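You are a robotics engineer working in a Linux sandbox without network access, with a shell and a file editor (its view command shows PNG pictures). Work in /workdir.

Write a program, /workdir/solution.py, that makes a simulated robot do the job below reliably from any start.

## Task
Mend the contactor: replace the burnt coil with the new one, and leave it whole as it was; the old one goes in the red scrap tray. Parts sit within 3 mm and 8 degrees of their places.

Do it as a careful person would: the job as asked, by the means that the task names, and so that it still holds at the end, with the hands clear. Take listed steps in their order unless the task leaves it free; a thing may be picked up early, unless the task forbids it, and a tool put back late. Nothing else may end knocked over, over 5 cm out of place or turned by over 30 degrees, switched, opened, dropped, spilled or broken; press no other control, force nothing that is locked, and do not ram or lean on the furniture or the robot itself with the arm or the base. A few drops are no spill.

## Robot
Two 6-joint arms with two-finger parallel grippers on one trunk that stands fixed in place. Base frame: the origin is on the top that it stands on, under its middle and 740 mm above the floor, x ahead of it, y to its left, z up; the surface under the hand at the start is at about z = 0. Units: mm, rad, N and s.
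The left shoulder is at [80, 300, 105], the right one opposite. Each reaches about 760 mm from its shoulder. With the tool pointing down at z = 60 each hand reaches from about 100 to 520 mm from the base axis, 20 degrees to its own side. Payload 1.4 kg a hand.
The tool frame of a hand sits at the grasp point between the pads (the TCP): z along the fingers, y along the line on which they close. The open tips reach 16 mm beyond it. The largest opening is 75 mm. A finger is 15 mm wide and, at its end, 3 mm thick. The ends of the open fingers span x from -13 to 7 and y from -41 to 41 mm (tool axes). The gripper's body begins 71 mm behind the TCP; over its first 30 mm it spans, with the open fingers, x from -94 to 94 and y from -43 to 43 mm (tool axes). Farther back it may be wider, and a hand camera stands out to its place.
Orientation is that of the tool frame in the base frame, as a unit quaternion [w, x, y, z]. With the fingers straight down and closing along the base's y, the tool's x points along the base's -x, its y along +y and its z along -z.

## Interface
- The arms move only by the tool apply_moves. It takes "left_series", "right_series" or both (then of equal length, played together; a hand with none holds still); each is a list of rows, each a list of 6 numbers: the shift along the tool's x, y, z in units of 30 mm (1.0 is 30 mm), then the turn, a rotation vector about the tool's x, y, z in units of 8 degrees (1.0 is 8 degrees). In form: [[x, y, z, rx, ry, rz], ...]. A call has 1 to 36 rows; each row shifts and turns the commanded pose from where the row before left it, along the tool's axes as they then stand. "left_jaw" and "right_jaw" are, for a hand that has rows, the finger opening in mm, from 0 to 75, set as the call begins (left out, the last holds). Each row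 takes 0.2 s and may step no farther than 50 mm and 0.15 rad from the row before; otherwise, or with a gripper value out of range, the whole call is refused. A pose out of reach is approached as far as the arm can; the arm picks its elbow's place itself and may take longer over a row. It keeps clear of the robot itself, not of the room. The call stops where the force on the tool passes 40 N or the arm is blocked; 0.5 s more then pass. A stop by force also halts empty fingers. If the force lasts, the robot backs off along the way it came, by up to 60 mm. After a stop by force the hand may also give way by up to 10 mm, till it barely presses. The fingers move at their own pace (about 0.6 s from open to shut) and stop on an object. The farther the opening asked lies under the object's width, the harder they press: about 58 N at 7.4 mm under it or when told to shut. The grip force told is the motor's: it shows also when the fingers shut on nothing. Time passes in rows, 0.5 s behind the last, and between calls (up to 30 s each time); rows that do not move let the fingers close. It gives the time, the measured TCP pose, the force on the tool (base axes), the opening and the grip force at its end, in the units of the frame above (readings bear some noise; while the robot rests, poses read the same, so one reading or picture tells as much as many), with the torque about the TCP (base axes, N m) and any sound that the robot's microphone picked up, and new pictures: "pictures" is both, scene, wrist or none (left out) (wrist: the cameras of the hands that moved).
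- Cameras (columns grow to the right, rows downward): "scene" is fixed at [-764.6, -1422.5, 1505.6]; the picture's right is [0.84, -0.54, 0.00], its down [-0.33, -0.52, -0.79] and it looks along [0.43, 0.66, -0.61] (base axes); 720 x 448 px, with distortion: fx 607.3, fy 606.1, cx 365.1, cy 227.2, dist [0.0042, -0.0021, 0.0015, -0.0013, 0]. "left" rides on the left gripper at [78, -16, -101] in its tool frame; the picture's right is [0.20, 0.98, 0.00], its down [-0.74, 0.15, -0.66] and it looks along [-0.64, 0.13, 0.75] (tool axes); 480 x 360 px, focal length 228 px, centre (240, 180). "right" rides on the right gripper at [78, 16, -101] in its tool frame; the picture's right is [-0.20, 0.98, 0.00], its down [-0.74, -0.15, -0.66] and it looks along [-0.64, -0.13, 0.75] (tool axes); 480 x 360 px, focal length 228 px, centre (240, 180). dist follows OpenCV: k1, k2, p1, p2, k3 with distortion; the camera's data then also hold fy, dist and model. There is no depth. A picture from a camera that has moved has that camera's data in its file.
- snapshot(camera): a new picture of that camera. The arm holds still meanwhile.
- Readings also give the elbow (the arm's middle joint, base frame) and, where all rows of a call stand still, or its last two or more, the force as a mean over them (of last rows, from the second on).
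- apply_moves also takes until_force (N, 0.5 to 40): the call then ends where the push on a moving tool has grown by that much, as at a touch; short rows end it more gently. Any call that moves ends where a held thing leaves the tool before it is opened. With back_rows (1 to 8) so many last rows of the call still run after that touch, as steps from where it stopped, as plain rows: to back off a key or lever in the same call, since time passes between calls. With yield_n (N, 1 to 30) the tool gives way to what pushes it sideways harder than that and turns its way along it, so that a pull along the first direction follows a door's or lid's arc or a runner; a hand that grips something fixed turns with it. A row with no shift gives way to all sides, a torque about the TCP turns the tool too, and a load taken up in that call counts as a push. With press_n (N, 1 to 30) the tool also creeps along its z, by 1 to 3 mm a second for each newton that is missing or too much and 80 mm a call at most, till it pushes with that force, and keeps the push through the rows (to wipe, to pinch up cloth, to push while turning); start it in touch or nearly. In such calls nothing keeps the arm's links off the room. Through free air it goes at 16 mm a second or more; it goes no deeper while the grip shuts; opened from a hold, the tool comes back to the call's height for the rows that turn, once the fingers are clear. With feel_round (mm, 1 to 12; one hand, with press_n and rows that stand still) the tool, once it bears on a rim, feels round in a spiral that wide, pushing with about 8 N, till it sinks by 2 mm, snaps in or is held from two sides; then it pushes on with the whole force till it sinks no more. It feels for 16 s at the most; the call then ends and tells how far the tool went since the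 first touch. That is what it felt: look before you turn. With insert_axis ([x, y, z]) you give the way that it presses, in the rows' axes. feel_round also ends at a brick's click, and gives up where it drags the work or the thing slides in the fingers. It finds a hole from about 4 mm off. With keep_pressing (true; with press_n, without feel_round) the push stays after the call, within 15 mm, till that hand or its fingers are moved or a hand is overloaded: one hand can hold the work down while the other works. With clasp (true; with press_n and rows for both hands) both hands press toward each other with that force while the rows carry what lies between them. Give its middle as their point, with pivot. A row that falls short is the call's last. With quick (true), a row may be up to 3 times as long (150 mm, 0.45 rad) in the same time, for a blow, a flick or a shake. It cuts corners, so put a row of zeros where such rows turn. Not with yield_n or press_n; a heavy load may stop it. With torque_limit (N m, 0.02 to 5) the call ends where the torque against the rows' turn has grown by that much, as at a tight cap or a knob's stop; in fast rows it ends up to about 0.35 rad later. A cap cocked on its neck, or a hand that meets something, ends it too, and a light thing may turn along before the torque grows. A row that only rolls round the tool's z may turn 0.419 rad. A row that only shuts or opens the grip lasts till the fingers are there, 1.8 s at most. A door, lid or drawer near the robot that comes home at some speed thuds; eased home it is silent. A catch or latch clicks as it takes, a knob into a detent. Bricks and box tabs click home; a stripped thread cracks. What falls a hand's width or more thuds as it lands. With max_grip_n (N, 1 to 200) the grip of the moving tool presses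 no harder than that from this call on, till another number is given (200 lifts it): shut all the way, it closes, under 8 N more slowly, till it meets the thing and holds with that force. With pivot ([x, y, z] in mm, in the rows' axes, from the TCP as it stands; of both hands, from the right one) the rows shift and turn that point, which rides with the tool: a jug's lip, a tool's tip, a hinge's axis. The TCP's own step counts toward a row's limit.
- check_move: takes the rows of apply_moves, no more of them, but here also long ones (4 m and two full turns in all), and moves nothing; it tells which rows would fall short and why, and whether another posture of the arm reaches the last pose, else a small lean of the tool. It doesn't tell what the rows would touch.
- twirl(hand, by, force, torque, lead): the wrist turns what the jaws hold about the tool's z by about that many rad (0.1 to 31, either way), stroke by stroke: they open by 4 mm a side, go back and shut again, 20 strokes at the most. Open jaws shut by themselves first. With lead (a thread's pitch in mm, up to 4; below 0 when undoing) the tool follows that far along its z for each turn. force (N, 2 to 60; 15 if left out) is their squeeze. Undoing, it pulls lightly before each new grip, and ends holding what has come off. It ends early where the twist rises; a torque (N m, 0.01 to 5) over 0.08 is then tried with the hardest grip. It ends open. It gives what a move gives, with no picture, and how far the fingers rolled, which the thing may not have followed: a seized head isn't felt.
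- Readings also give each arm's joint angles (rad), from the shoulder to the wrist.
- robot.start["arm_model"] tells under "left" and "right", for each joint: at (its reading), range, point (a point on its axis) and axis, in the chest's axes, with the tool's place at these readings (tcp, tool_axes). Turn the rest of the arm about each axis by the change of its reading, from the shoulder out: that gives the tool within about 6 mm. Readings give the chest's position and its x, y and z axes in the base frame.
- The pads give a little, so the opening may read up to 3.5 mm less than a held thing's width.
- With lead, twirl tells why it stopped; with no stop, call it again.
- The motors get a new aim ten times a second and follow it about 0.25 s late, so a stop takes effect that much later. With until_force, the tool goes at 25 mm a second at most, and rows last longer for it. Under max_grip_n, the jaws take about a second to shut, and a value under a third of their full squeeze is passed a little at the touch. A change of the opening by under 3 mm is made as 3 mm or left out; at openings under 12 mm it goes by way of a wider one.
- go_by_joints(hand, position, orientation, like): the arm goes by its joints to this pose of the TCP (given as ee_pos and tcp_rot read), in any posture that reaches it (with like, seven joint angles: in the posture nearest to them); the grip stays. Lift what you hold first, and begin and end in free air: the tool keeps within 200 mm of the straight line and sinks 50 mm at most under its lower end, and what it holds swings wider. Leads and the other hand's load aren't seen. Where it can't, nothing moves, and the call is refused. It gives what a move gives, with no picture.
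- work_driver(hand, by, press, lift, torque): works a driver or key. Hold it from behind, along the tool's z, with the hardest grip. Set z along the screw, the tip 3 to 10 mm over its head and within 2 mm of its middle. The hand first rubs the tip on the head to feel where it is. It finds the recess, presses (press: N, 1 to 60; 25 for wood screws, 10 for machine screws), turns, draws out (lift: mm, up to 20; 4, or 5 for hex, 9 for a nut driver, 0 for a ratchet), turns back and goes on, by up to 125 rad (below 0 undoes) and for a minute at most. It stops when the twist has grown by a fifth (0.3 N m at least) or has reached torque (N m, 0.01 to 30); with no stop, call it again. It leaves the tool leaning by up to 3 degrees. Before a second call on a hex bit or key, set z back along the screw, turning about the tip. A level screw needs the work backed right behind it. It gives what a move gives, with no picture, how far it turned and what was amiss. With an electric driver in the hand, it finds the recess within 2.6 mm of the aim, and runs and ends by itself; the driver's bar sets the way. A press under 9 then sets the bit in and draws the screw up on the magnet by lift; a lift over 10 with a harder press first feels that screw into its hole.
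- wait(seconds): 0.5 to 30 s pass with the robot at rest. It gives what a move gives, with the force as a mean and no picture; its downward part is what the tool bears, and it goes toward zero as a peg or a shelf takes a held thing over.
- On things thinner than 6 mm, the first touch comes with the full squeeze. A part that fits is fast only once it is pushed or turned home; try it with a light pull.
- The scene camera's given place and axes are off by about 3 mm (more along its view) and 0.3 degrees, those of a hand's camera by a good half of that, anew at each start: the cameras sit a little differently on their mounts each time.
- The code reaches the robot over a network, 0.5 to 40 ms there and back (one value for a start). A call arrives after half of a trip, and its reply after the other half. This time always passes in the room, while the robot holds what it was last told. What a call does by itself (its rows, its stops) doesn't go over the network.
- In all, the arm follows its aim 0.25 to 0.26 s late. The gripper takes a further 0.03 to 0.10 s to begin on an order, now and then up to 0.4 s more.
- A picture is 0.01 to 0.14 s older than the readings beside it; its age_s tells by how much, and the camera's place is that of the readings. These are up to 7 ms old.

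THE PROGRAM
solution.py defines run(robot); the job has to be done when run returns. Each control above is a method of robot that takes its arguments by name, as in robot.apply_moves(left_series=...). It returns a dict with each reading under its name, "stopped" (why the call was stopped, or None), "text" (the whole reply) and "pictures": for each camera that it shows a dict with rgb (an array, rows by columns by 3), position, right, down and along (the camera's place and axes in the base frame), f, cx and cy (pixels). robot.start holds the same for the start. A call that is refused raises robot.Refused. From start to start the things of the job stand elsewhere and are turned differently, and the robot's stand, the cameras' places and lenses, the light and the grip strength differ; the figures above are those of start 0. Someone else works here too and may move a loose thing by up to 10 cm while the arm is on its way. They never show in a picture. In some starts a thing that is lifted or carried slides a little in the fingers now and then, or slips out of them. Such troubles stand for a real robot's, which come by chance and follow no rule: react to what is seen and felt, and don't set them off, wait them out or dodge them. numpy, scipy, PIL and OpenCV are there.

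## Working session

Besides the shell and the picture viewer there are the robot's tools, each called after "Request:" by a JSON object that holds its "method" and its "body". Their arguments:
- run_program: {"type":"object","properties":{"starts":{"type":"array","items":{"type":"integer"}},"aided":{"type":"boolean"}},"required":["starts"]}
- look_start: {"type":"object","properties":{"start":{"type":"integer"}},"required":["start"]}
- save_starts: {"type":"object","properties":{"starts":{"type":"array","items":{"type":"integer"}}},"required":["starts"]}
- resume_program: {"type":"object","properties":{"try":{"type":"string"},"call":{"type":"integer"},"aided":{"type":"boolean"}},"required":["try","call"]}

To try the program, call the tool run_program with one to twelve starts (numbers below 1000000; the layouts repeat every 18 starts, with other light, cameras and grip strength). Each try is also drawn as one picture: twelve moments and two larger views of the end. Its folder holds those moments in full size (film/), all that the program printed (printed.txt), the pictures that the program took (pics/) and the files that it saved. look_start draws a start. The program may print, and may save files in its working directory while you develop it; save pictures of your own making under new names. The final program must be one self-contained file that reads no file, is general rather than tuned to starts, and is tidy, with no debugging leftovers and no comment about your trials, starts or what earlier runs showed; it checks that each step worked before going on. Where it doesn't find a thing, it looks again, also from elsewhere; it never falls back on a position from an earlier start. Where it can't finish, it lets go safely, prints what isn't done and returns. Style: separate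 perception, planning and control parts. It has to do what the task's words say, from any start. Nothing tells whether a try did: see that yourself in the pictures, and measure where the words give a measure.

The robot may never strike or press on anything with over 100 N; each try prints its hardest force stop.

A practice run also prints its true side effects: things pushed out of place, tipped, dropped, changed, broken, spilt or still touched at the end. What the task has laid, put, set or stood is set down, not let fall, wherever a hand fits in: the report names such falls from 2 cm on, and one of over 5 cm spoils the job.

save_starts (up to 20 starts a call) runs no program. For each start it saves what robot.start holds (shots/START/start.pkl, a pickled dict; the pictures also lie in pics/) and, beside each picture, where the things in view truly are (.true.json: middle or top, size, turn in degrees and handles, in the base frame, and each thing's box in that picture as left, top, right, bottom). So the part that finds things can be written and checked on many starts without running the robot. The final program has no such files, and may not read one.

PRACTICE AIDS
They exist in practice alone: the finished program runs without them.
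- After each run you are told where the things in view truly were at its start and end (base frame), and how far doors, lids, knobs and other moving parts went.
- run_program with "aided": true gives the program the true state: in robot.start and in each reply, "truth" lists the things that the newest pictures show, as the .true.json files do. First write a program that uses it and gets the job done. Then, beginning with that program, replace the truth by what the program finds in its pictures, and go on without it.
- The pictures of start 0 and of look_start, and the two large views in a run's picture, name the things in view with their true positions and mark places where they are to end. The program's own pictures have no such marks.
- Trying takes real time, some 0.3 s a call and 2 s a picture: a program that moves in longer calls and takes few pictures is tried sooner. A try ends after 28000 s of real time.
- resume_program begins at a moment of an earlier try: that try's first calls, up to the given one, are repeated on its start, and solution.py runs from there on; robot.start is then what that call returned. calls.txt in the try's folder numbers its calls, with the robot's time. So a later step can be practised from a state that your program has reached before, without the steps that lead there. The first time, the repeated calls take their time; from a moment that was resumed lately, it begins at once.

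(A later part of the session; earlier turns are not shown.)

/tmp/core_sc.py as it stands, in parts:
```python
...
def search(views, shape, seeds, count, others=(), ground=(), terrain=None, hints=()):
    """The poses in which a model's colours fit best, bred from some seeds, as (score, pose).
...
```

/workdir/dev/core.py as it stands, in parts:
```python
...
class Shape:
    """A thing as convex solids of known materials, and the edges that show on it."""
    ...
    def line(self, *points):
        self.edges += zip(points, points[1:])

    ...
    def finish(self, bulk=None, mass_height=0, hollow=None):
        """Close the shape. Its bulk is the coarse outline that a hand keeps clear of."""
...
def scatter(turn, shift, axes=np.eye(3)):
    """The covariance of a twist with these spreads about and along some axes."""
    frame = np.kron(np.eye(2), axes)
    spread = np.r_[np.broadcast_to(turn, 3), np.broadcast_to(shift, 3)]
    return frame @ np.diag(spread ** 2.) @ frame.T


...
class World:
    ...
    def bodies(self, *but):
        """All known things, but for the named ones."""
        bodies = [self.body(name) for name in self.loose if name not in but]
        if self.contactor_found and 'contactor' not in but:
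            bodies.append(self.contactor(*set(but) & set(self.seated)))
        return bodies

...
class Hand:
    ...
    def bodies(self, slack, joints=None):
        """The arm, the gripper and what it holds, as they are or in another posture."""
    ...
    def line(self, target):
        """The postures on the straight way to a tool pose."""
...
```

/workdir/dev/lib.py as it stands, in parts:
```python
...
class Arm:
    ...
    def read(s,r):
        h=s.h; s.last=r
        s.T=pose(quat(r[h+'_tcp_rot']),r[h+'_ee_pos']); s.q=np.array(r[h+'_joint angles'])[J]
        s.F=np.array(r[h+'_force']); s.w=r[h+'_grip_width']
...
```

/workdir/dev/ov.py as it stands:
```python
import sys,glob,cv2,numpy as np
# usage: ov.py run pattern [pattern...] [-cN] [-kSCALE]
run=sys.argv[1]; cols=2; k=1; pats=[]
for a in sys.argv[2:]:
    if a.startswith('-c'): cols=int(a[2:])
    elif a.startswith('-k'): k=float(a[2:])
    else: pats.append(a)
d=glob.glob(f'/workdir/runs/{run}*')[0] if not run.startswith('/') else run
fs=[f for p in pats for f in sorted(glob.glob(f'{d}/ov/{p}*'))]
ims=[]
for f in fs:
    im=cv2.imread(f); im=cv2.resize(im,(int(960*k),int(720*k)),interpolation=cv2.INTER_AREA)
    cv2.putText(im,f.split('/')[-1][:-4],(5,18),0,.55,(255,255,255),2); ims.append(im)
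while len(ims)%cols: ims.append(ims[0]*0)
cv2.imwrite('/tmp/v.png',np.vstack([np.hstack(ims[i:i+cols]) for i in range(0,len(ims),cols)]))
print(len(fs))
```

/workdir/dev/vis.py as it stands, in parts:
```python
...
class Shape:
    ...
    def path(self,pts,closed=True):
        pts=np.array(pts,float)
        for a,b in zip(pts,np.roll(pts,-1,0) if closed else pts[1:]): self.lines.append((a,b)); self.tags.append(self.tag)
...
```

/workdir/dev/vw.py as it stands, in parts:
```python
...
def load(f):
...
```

View /tmp/v.png

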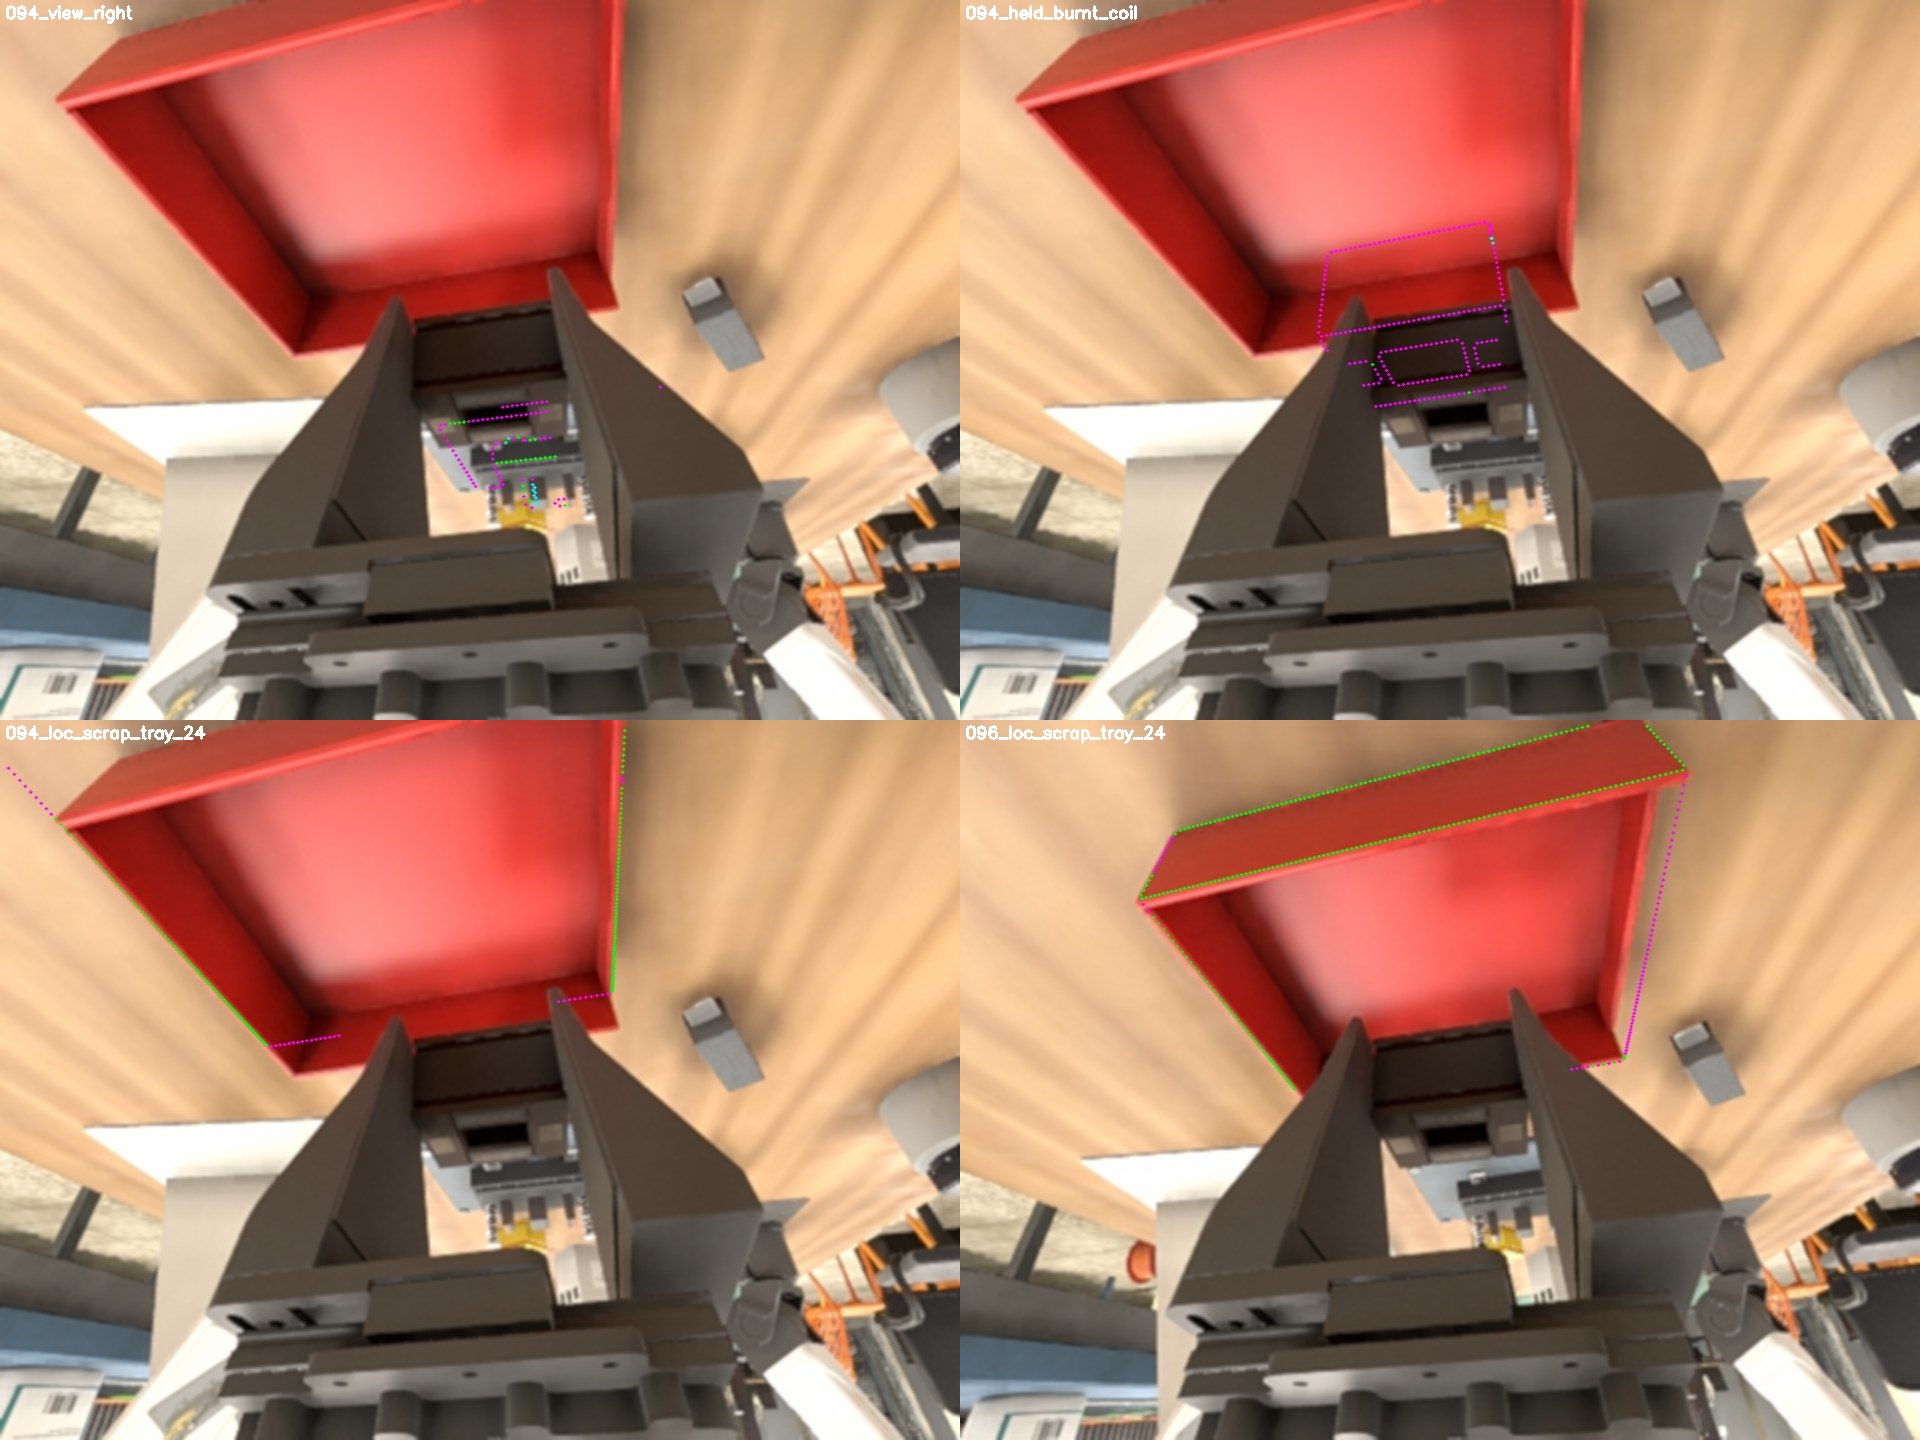

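```bash
cd /workdir && python dev/ov.py 023_start13 082_view 082_seated 085_view 005_view_right
```

```text
4
```

View /tmp/v.png

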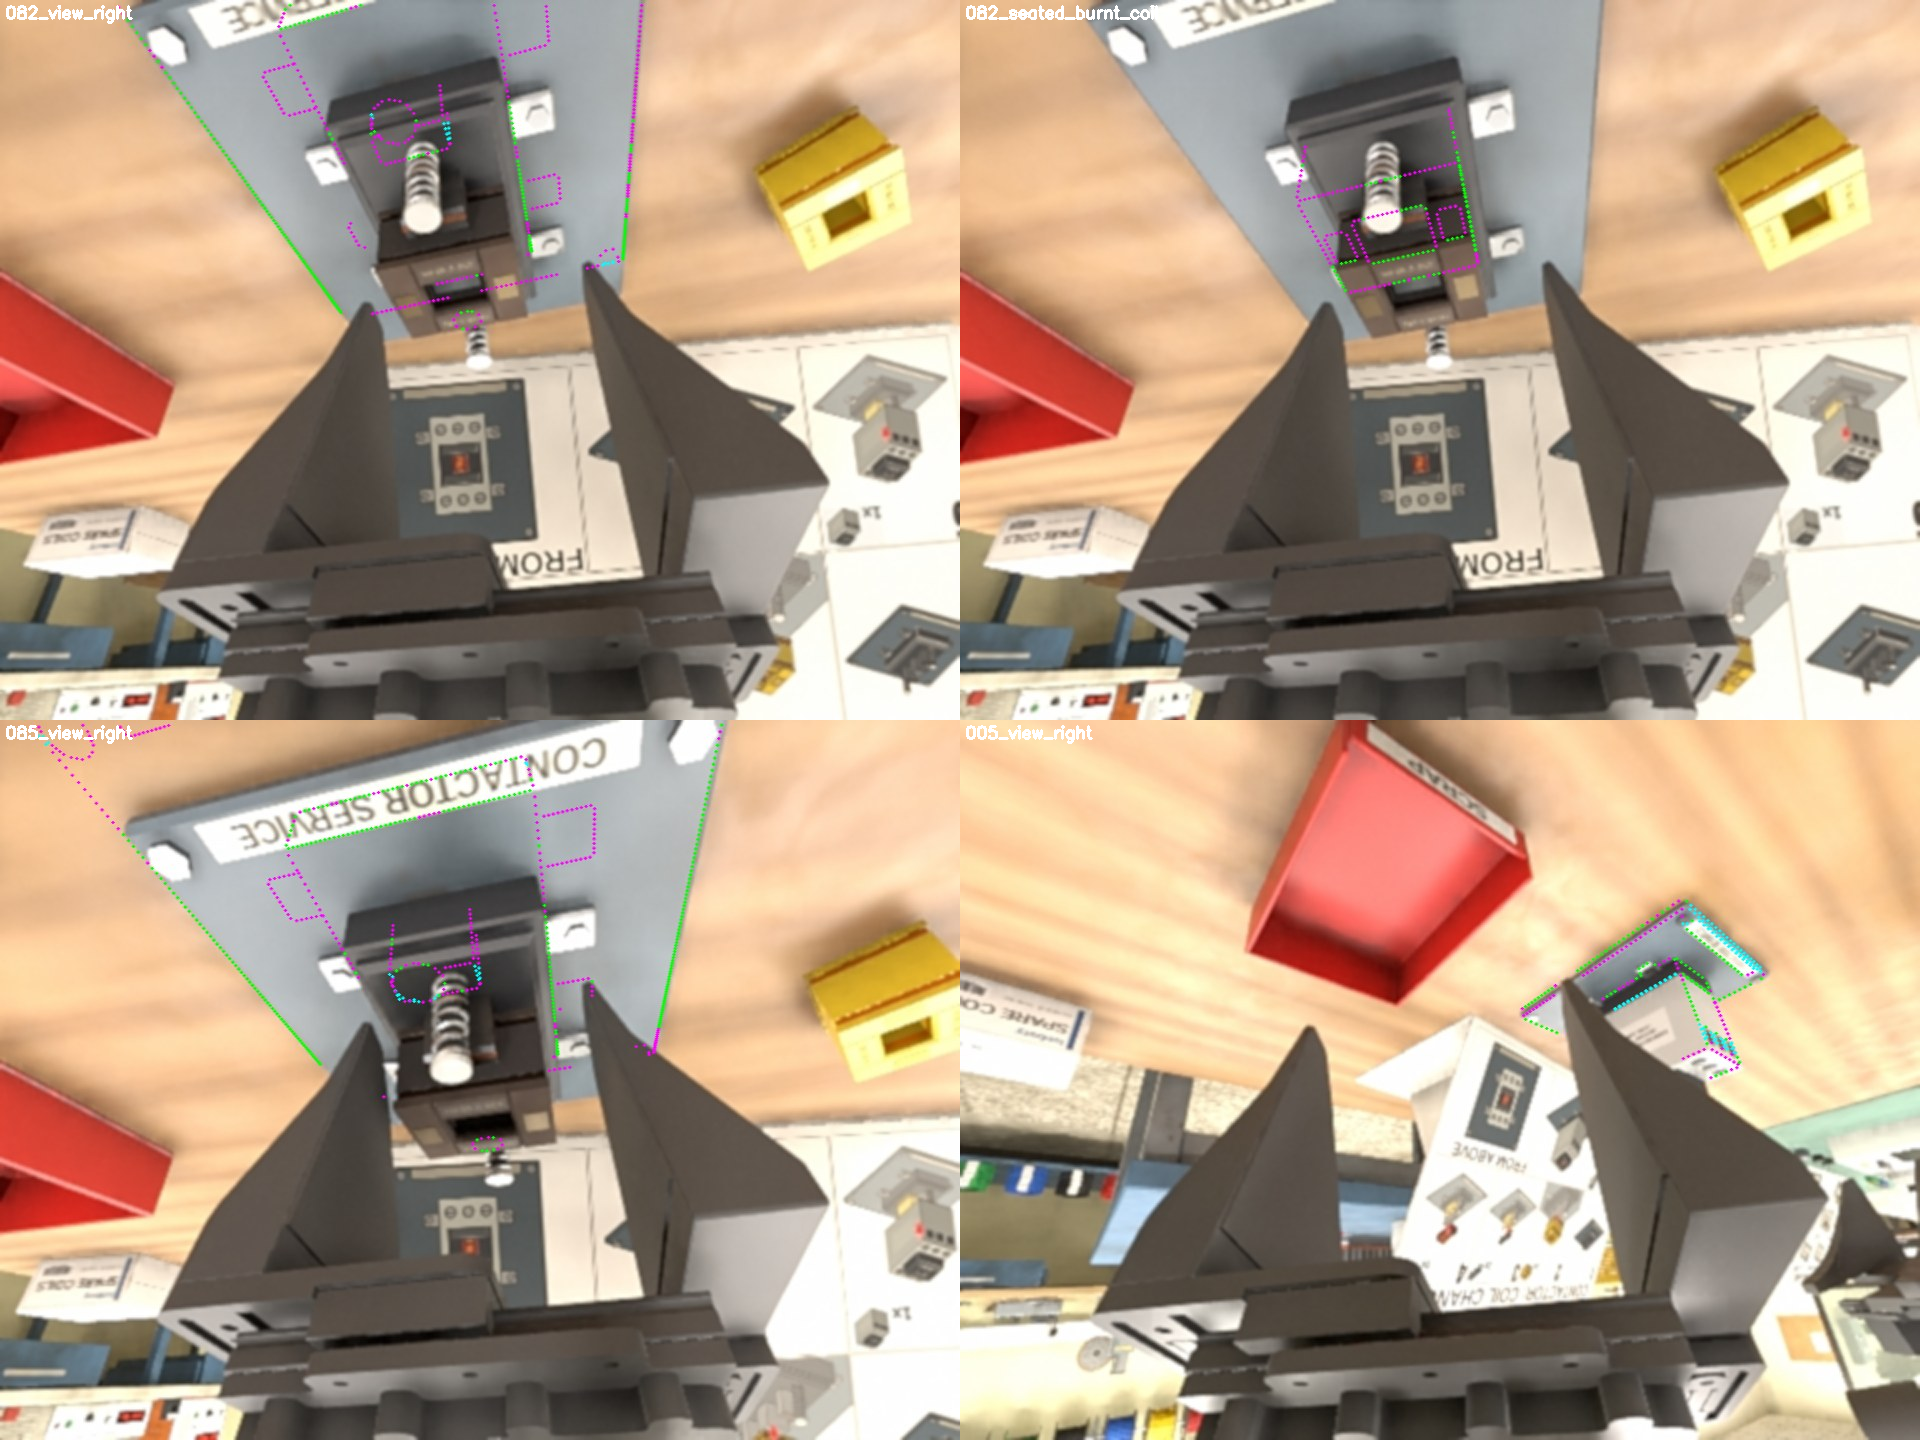

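```bash
cd /workdir && cat > dev/t.py <<'EOF'
import sys,glob,re
import numpy as np
rows=[]
for run in sorted(glob.glob('/workdir/runs/023_*')):
    for l in open(run+'/log.txt'):
        m=re.search(r'^\[ *(\d+).*view (\w+) anchored=(\w+) q=([\d.]+) n=(\d+) innov \[(.*?)\] \[(.*?)\] (\w+)(?: mah (\d+)/(\d+) q0=([\d.]+))?',l)
        if m: rows.append((run[-8:],int(m[1]),m[2],m[3]=='True',float(m[4]),int(m[5]),np.array(m[7].split(),float),m[8],m[9],m[10],float(m[11] or 0)))
A=[r for r in rows if r[3]]
for lo,hi in ((0,100),(100,200),(200,350),(350,2000)):
    q=np.array([r[10] for r in A if lo<=r[5]<hi]); print(lo,hi,len(q),np.percentile(q,[0,1,5,25,50,75]).round(2))
print('poor anchors')
for r in A:
    if r[10]<.6 or r[4]<r[10]-.1: print(r[0],r[1],r[2],'q',r[4],'n',r[5],r[6].round(0),r[8],r[9],'q0',r[10])
print('unanchored with support')
for r in rows:
    if not r[3] and r[5]>60: print(r[0],r[1],r[2],'q',r[4],'n',r[5],r[6].round(0),r[7],r[8],r[9],'q0',r[10])
EOF
python dev/t.py
```

```text
0 100 37 [0.52 0.52 0.59 0.76 0.82 0.89]
100 200 166 [0.54 0.56 0.63 0.73 0.77 0.81]
200 350 133 [0.53 0.55 0.61 0.68 0.76 0.83]
350 2000 411 [0.47 0.55 0.65 0.71 0.76 0.8 ]
poor anchors
3_start0 318 right q 0.51 n 560 [ 2.  0. -1.] 16 73 q0 0.53
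_start10 165 left q 0.56 n 149 [ 1.  0. -1.] 1 63 q0 0.57
_start13 5 right q 0.49 n 224 [-26.  -3. -34.] 13 97 q0 0.66
_start13 77 left q 0.58 n 228 [0. 1. 1.] 1 74 q0 0.59
_start13 82 right q 0.44 n 460 [-12. -10.  12.] 42 54 q0 0.47
_start13 85 right q 0.46 n 554 [-2. -1. -0.] 10 58 q0 0.47
_start13 137 left q 0.55 n 155 [ 1. -2. -1.] 2 62 q0 0.56
_start14 5 left q 0.49 n 108 [29.  1.  5.] 3 59 q0 0.56
_start14 250 right q 0.57 n 521 [0. 2. 1.] 5 84 q0 0.58
_start14 252 right q 0.52 n 384 [ 0. -0.  0.] 1 64 q0 0.53
_start15 92 right q 0.52 n 62 [2. 1. 1.] 0 47 q0 0.53
_start15 95 right q 0.51 n 235 [-4. -2. -1.] 19 94 q0 0.65
_start17 5 left q 0.54 n 314 [-1. -3. -2.] 2 64 q0 0.55
_start17 240 right q 0.73 n 83 [ 1.  0. -3.] 8 182 q0 0.84
3_start4 12 left q 0.54 n 721 [-2.  1. -1.] 15 85 q0 0.55
3_start4 85 left q 0.58 n 555 [ 1.  3. -1.] 4 86 q0 0.58
3_start4 197 left q 0.54 n 125 [ 4. -1.  2.] 1 53 q0 0.54
3_start4 208 left q 0.58 n 127 [-0. -1. -1.] 0 67 q0 0.59
3_start5 49 right q 0.53 n 398 [ 3. -0. -2.] 8 69 q0 0.55
3_start5 101 right q 0.52 n 248 [-1.  5.  1.] 7 66 q0 0.56
3_start5 104 right q 0.58 n 205 [-0.  0. -0.] 0 71 q0 0.59
3_start5 158 right q 0.52 n 346 [-0.  1.  1.] 3 61 q0 0.53
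3_start7 5 left q 0.55 n 304 [  9.   5. -14.] 5 71 q0 0.57
3_start7 27 right q 0.47 n 88 [0. 1. 4.] 2 47 q0 0.52
unanchored with support
_start10 5 scene q 0.16 n 82 [0. 0. 0.] None None None q0 0.0
_start13 94 right q 0.24 n 100 [0. 0. 0.] None None None q0 0.0
_start13 96 right q 0.17 n 94 [0. 0. 0.] None None None q0 0.0
_start13 105 right q 0.33 n 124 [0. 0. 0.] None None None q0 0.0
_start13 110 left q 0.16 n 409 [0. 0. 0.] None None None q0 0.0
3_start4 277 right q 0.27 n 96 [0. 0. 0.] None None None q0 0.0
```

```bash
cd /workdir && dev/lg 023_start14 76 100 180 | grep -v -E "> (rise|feel_down|bear_down|feasible|carry|release|grasp|take|back_off|approach)"; python dev/ov.py 023_start14 085_seated 085_view 085_loc
```

```text
[ 76] move left 4r d=[3.07 0.25 2.55] -> [193.2 64.7 37.6] F[-0.6 -0.2 1.9] w67.3 g54.8 
[ 77] move left 6r d=[-12.39 5.06 -3.54] -> [193.9 64.7 38. ] F[-0.4 -1.5 -0.5] w67.3 g54.8 
[ 78] move left 4r d=[0. 0. 0.] {'left_jaw': 75.0} -> [193.2 65.3 37.3] F[-0.4 -0.9 -1. ] w75.1 g0.0 
[ 79] move left 8r d=[-45.62 -3.15 -37.6 ] -> [191.3 67.4 93.4] F[-0.1 -0.1 -1. ] w75.1 g0.1 
[ 80] view left a=True q=0.61 n=330 innov [-0.31 -0.26 0.1 ] [ 1.39 -1.05 0.67] True mah 1/87 q0=0.62
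[ 80] locate contact carrier fallen r38 merit 4.9 score 2.00 q 0.53 n 384 [196.94 45.25 -1.07] yaw 179.5 tilt 0.4 up [-0. 0.01 1. ] ERR [-1.1 -1.8 -1.8] yaw 0.1 1.0s
[ 80] > bring armature bench
[ 80] > choose armature bench
[ 80] transfers ['armature', 'bench'] 4 plans 0.1s
[ 80] plan cost 3.5 right w20 grip-tilt 15 bench target [ 342.27 -218.95 0. ] yaw 0.0 tilt 0.0
[ 80] plan cost 4.1 right w20 grip-tilt 15 bench target [ 402.27 -158.95 0. ] yaw 30.0 tilt 0.0
[ 81] move left 25r d=[ 117.69 239.82 -200.24] -> [216.9 406.9 192.2] F[-0.7 -0.6 -1.5] w75.1 g0.1 
[ 83] move right 4r d=[-0. 0. 0.] {'right_jaw': 38.0} -> [ 211.7 -401. 185.2] F[ 0.5 -0.6 0.8] w37.6 g0.1 
[ 84] move right 18r d=[-204.57 287.56 139.26] -> [281.7 -68.2 121.5] F[-0.8 -1.9 0.2] w37.6 g0.0 
[ 85] view right a=True q=0.81 n=351 innov [-0.08 0.41 0.14] [-0.38 0.71 0.81] True mah 2/183 q0=0.82
[ 85] sits armature False q 0.74 n 118 rel [ 2.14 -0.23 -3.48] [-0.29 -1.21 0.56] ERR [ 1.9 -0.2 -3.5] yaw 0.6
[ 85] TROUBLE Trouble('the armature does not show where it should')
[ 85] > recover
[ 86] move left 4r d=[-3.21 0.67 -1.33] -> [217.4 407.7 192.2] F[ 0.1 0.4 -0.9] w75.1 g0.1 
[ 87] move right 4r d=[ 4.29 0.46 -0.83] -> [281.4 -68.1 121.6] F[ 0.1 -0.3 -0.9] w37.6 g0.0 
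[ 88] move right 6r d=[-11.26 0.92 -38.52] -> [281.5 -68.6 161.4] F[-0.7 -0.9 -1.5] w37.6 g0.0 
[ 88] > hunt armature
[ 88] > look_round 0
[ 89] move right 17r d=[ 226.38 -270.76 -104.68] -> [ 211.1 -403.6 185.8] F[ 1. -0.2 1.1] w37.6 g0.0 
[ 91] move left 23r d=[ -50.97 -407.6 50.67] -> [170.7 -1.1 165.9] F[0.3 0.4 0.6] w75.1 g0.1 
[ 92] view left a=True q=0.67 n=369 innov [-0.29 0.08 0.01] [-0.09 -3.16 -1.83] True mah 2/111 q0=0.67
[ 93] move left 22r d=[102.02 391.43 -62.94] -> [217.8 405.6 188.3] F[-0.8 0.2 1.7] w75.1 g0.0 
[ 95] move right 16r d=[-200.08 264.42 95.81] -> [278.2 -96.4 155.2] F[-0.9 -1.2 -1. ] w37.6 g0.1 
[ 96] view right a=True q=0.72 n=457 innov [-0.43 -0.66 -0.04] [ 1.26 -0.7 -1.61] True mah 4/136 q0=0.72
[ 97] view scene a=True q=0.67 n=292 innov [-0.12 0.04 -0.16] [ 1.2 0.11 -1.24] True mah 0/109 q0=0.68
[ 97] locate armature fallen r228 merit 6.1 score 2.84 q 0.68 n 241 [284.14 -70.46 54.46] yaw 45.4 tilt 0.9 up [-0.01 -0.01 1. ] ERR [ 0.3 -2.2 -1. ] yaw 0.0 4.3s
[ 97] > bring armature bench
[ 97] > choose armature bench
[ 97] transfers ['armature', 'bench'] 6 plans 1.9s
[ 97] plan cost 12.9 right w20 grip-tilt 6 bench target [ 342.34 -219.02 0. ] yaw 0.0 tilt 0.0
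[ 97] plan cost 13.4 right w20 grip-tilt 6 bench target [ 402.34 -159.02 0. ] yaw 30.0 tilt 0.0
[ 99] move right 5r d=[-18.59 13.14 42.03] -> [285.3 -67.8 120.3] F[ 0.7 -0.1 1.1] w37.6 g0.1 
[100] view right a=True q=0.76 n=387 innov [-0.07 -0.27 -0.05] [-0.71 0.14 -0.4 ] True mah 2/152 q0=0.76
[100] locate armature fallen r29 merit 5.1 score 1.20 q 0.76 n 168 [283.73 -68.43 53.08] yaw 46.0 tilt 1.9 up [ 0.03 -0.02 1. ] ERR [ 1.1 -0.3 -2.4] yaw 0.6 1.1s
2
```

View /tmp/v.png

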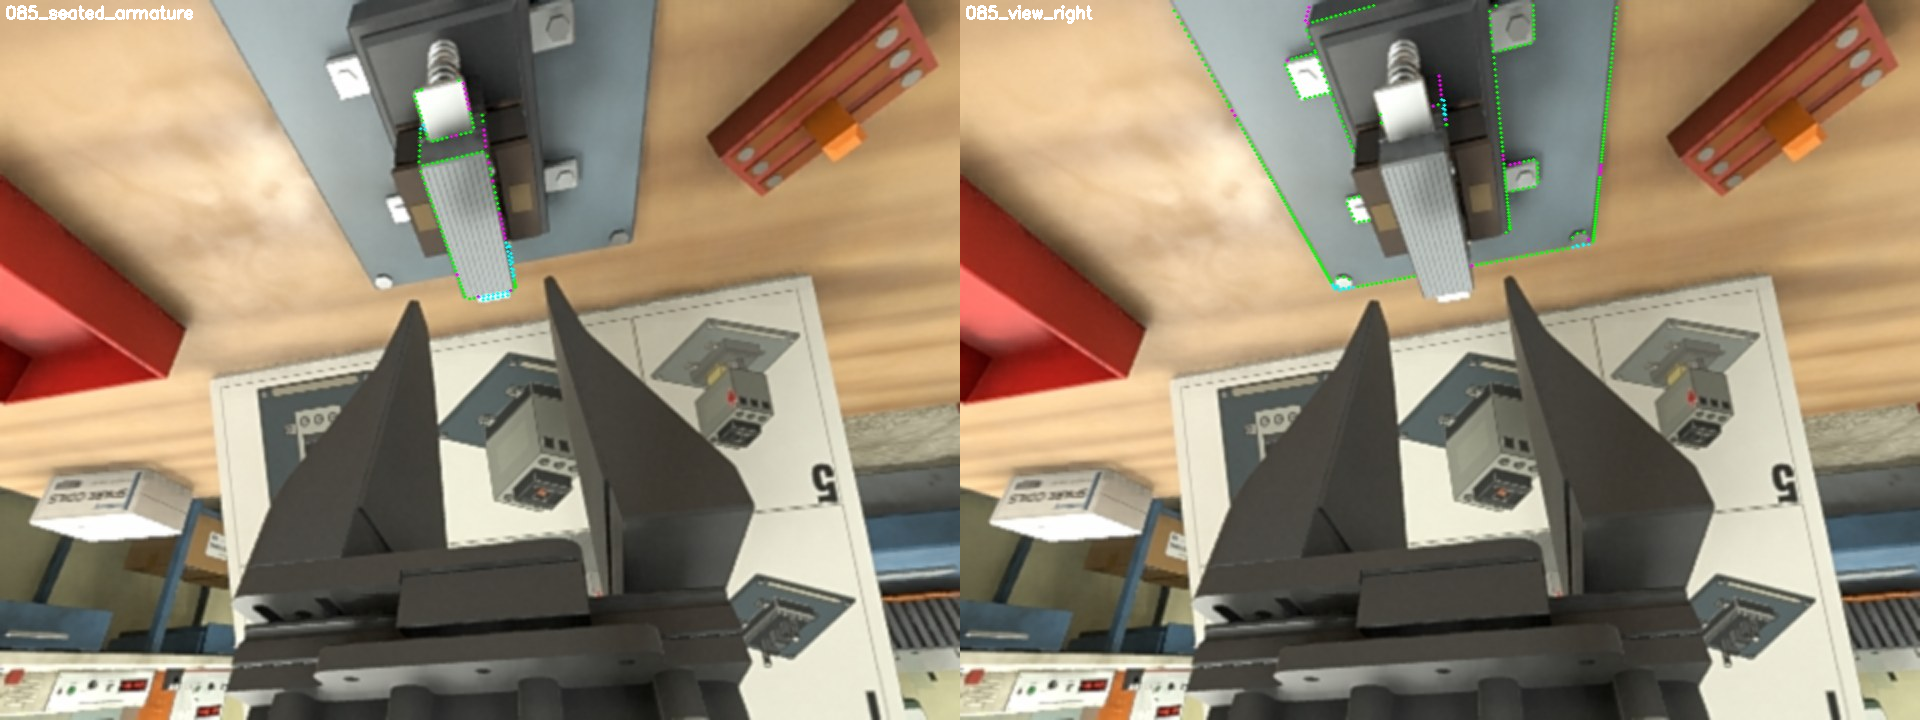

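```bash
cd /workdir && export OMP_NUM_THREADS=1 OPENBLAS_NUM_THREADS=1 && cat > dev/t.py <<'EOF'
import sys,glob,re; sys.path.insert(0,'/workdir/dev')
import numpy as np, core as c, vw
np.set_printoptions(precision=2,suppress=True,linewidth=200)
data={}
for run in sorted(glob.glob('/workdir/runs/023_*')):
    for l in open(run+'/log.txt'):
        m=re.search(r'^\[ *(\d+).*sits ([a-z ]+) (True|False) q ([\d.]+) n (\d+) rel \[(.*?)\]',l)
        if m: data.setdefault(m[2],[]).append((run,int(m[1]),float(m[4]),np.array(m[6].split(),float)))
for k,v in data.items():
    r=np.array([x[3] for x in v]); print(k,len(v),'q',np.percentile([x[2] for x in v],[0,10,50]),'mean',r.mean(0),'sd',r.std(0),'max',np.abs(r).max(0))
views=[vw.load(glob.glob(f'{run}/vw/{n:03d}_*.pkl')[0]) for run,n,_,_ in data['armature']]
def arm(hw=10,hl=29.2,top=23,tz=11,tw=7.1,te=44):
    shape = c.Shape()
    shape.box('steel', -hl, hl, -hw, hw, 9.3, top, 'top sides')
    shape.box('steel', -7, 7, -hw, hw, 0, 9.3, 'sides foot')
    for side in (-1, 1):
        shape.box('steel', side * hl, side * te, -tw, tw, 9.3, tz, 'top')
        shape.box('steel', side * 20.7, side * hl, -hw, hw, 0, 9.3, 'sides foot')
        for y in (-hw, hw): shape.line((side * 7, y, 9.3), (side * 20.7, y, 9.3))
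    return shape.finish(mass_height=13)
def ev(**k):
    sh=arm(**k); R=[];Q=[];Q0=[]
    for v,w,hs,tr in views:
        seat=w.seat('armature'); o=w.bodies('armature')
        m=c.fit(v,sh,seat,c.scatter(.03,2),o); R.append((c.inv(seat)@m.pose)[:3,3]); Q.append(m.quality)
        Q0.append(c.fit(v,sh,seat,c.scatter(.01,.4),o).quality)
    R=np.array(R); print(k,'q',np.mean(Q).round(3),'q tight',np.mean(Q0).round(3),'mean',R.mean(0),'sd',R.std(0))
ev()
for k in (dict(hw=9.6),dict(hw=9.3),dict(hl=28.6),dict(hl=29.8),dict(top=22.3),dict(top=23.7),dict(tz=10.4),dict(tz=11.6),dict(tw=6.7),dict(te=43.3),dict(te=44.7)): ev(**k)
EOF
python dev/t.py
```

```text
cover 22 q [0.61 0.79 0.86] mean [-0.    0.04  0.13] sd [0.73 0.23 0.66] max [3.16 0.51 2.82]
contact carrier 22 q [0.7  0.71 0.77] mean [ 0.18  0.05 -0.3 ] sd [0.42 0.4  0.63] max [0.74 1.66 1.29]
armature 23 q [0.63 0.68 0.72] mean [ 0.46 -0.18 -1.35] sd [0.84 0.76 1.28] max [2.14 2.1  3.48]
burnt coil 12 q [0.35 0.57 0.7 ] mean [ 0.48  0.01 -0.34] sd [0.62 0.49 0.78] max [1.41 0.85 1.48]
new coil 10 q [0.5  0.57 0.64] mean [ 0.04 -0.1   0.84] sd [0.47 0.3  0.5 ] max [0.69 0.68 1.68]
{} q 0.714 q tight 0.66 mean [ 0.24 -0.15 -0.96] sd [0.8  0.77 1.17]
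{'hw': 9.6} q 0.722 q tight 0.667 mean [ 0.07 -0.14 -0.57] sd [0.85 0.71 1.15]
{'hw': 9.3} q 0.701 q tight 0.652 mean [-0.06 -0.16 -0.37] sd [0.76 0.75 1.03]
{'hl': 28.6} q 0.698 q tight 0.642 mean [ 0.15 -0.08 -0.65] sd [0.73 0.76 0.9 ]
{'hl': 29.8} q 0.7 q tight 0.659 mean [-0.23 -0.17  0.33] sd [0.79 0.73 1.1 ]
{'top': 22.3} q 0.729 q tight 0.691 mean [ 0.11 -0.13 -0.31] sd [0.84 0.71 1.24]
{'top': 23.7} q 0.685 q tight 0.637 mean [ 0.5  -0.23 -0.94] sd [0.72 0.79 1.07]
{'tz': 10.4} q 0.706 q tight 0.647 mean [ 0.79 -0.2  -1.25] sd [0.86 0.81 1.13]
{'tz': 11.6} q 0.725 q tight 0.676 mean [-0.07 -0.13 -0.77] sd [0.86 0.71 1.22]
{'tw': 6.7} q 0.67 q tight 0.626 mean [ 0.1  -0.18 -0.78] sd [0.79 0.69 1.08]
{'te': 43.3} q 0.708 q tight 0.652 mean [-0.66 -0.11 -0.26] sd [1.   0.73 1.26]
{'te': 44.7} q 0.693 q tight 0.637 mean [ 0.56 -0.1  -1.17] sd [0.68 0.78 0.89]
```

```bash
cd /workdir && export OMP_NUM_THREADS=1 OPENBLAS_NUM_THREADS=1 && python - <<'EOF'
s=open('dev/t.py').read()
s=s[:s.index('ev()\n')]+'''
for k in (dict(top=22.4,hw=9.8),dict(top=22.4,hw=9.8,tz=11.3),dict(top=22.4,hw=9.8,tz=11.3,tw=7.4),dict(top=22.0,hw=9.8,tz=11.3,tw=7.4),dict(top=22.4,hw=9.8,tz=11.3,tw=7.4,hl=29.5),dict(top=22.4,hw=9.8,tz=11.3,tw=7.4,te=43.7),dict(top=22.4,hw=10,tz=11.3,tw=7.4)): ev(**k)
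'''
open('dev/t.py','w').write(s)
EOF
python dev/t.py | tail -7; grep -h "steel armature" shots/0/*.json | head -2; python - <<'EOF'
import json,glob
for f in glob.glob('/workdir/shots/0/*true.json')[:1]+glob.glob('/workdir/shots/0/pics/*true.json')[:1]: print(open(f).read()[:600])
EOF
```

```text
{'top': 22.4, 'hw': 9.8} q 0.732 q tight 0.701 mean [-0.02 -0.12 -0.24] sd [0.84 0.67 1.28]
{'top': 22.4, 'hw': 9.8, 'tz': 11.3} q 0.734 q tight 0.705 mean [-0.22 -0.09 -0.07] sd [0.82 0.67 1.27]
{'top': 22.4, 'hw': 9.8, 'tz': 11.3, 'tw': 7.4} q 0.718 q tight 0.692 mean [ 0.04 -0.06 -0.35] sd [0.82 0.62 1.23]
{'top': 22.0, 'hw': 9.8, 'tz': 11.3, 'tw': 7.4} q 0.713 q tight 0.69 mean [-0.35 -0.03  0.26] sd [0.84 0.62 1.18]
{'top': 22.4, 'hw': 9.8, 'tz': 11.3, 'tw': 7.4, 'hl': 29.5} q 0.706 q tight 0.682 mean [-0.43 -0.05  0.02] sd [0.78 0.62 1.21]
{'top': 22.4, 'hw': 9.8, 'tz': 11.3, 'tw': 7.4, 'te': 43.7} q 0.707 q tight 0.686 mean [-0.58 -0.02  0.16] sd [0.89 0.61 1.27]
{'top': 22.4, 'hw': 10, 'tz': 11.3, 'tw': 7.4} q 0.715 q tight 0.682 mean [ 0.21 -0.09 -0.57] sd [0.79 0.63 1.16]
{"time_s": 0.0, "things": [{"name": "new coil", "centre": [80.0, 145.0, 15.0], "size": [46.0, 38.0, 30.0], "yaw": 36.0, "tilt": 0, "foot_top_z": [0.0, 30.0], "box": [323, 244, 335, 258]}, {"name": "contactor cover", "centre": [300.0, 50.0, 70.0], "size": [58.0, 100.0, 88.0], "yaw": -90.0, "tilt": 0, "foot_top_z": [26.0, 114.0], "box": [374, 220, 405, 252]}, {"name": "red scrap tray", "top": [320.0, -220.0, 3.0], "size": [112.0, 142.0], "yaw": -90.0}, {"name": "red scrap tray", "centre": [320.0, -220.0, 20.0], "size": [120.0, 150.0, 40.0], "yaw": -90.0, "tilt": 0, "foot_top_z": [0.0, 40.0], "bogrep: shots/0/*.json: No such file or directory
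```

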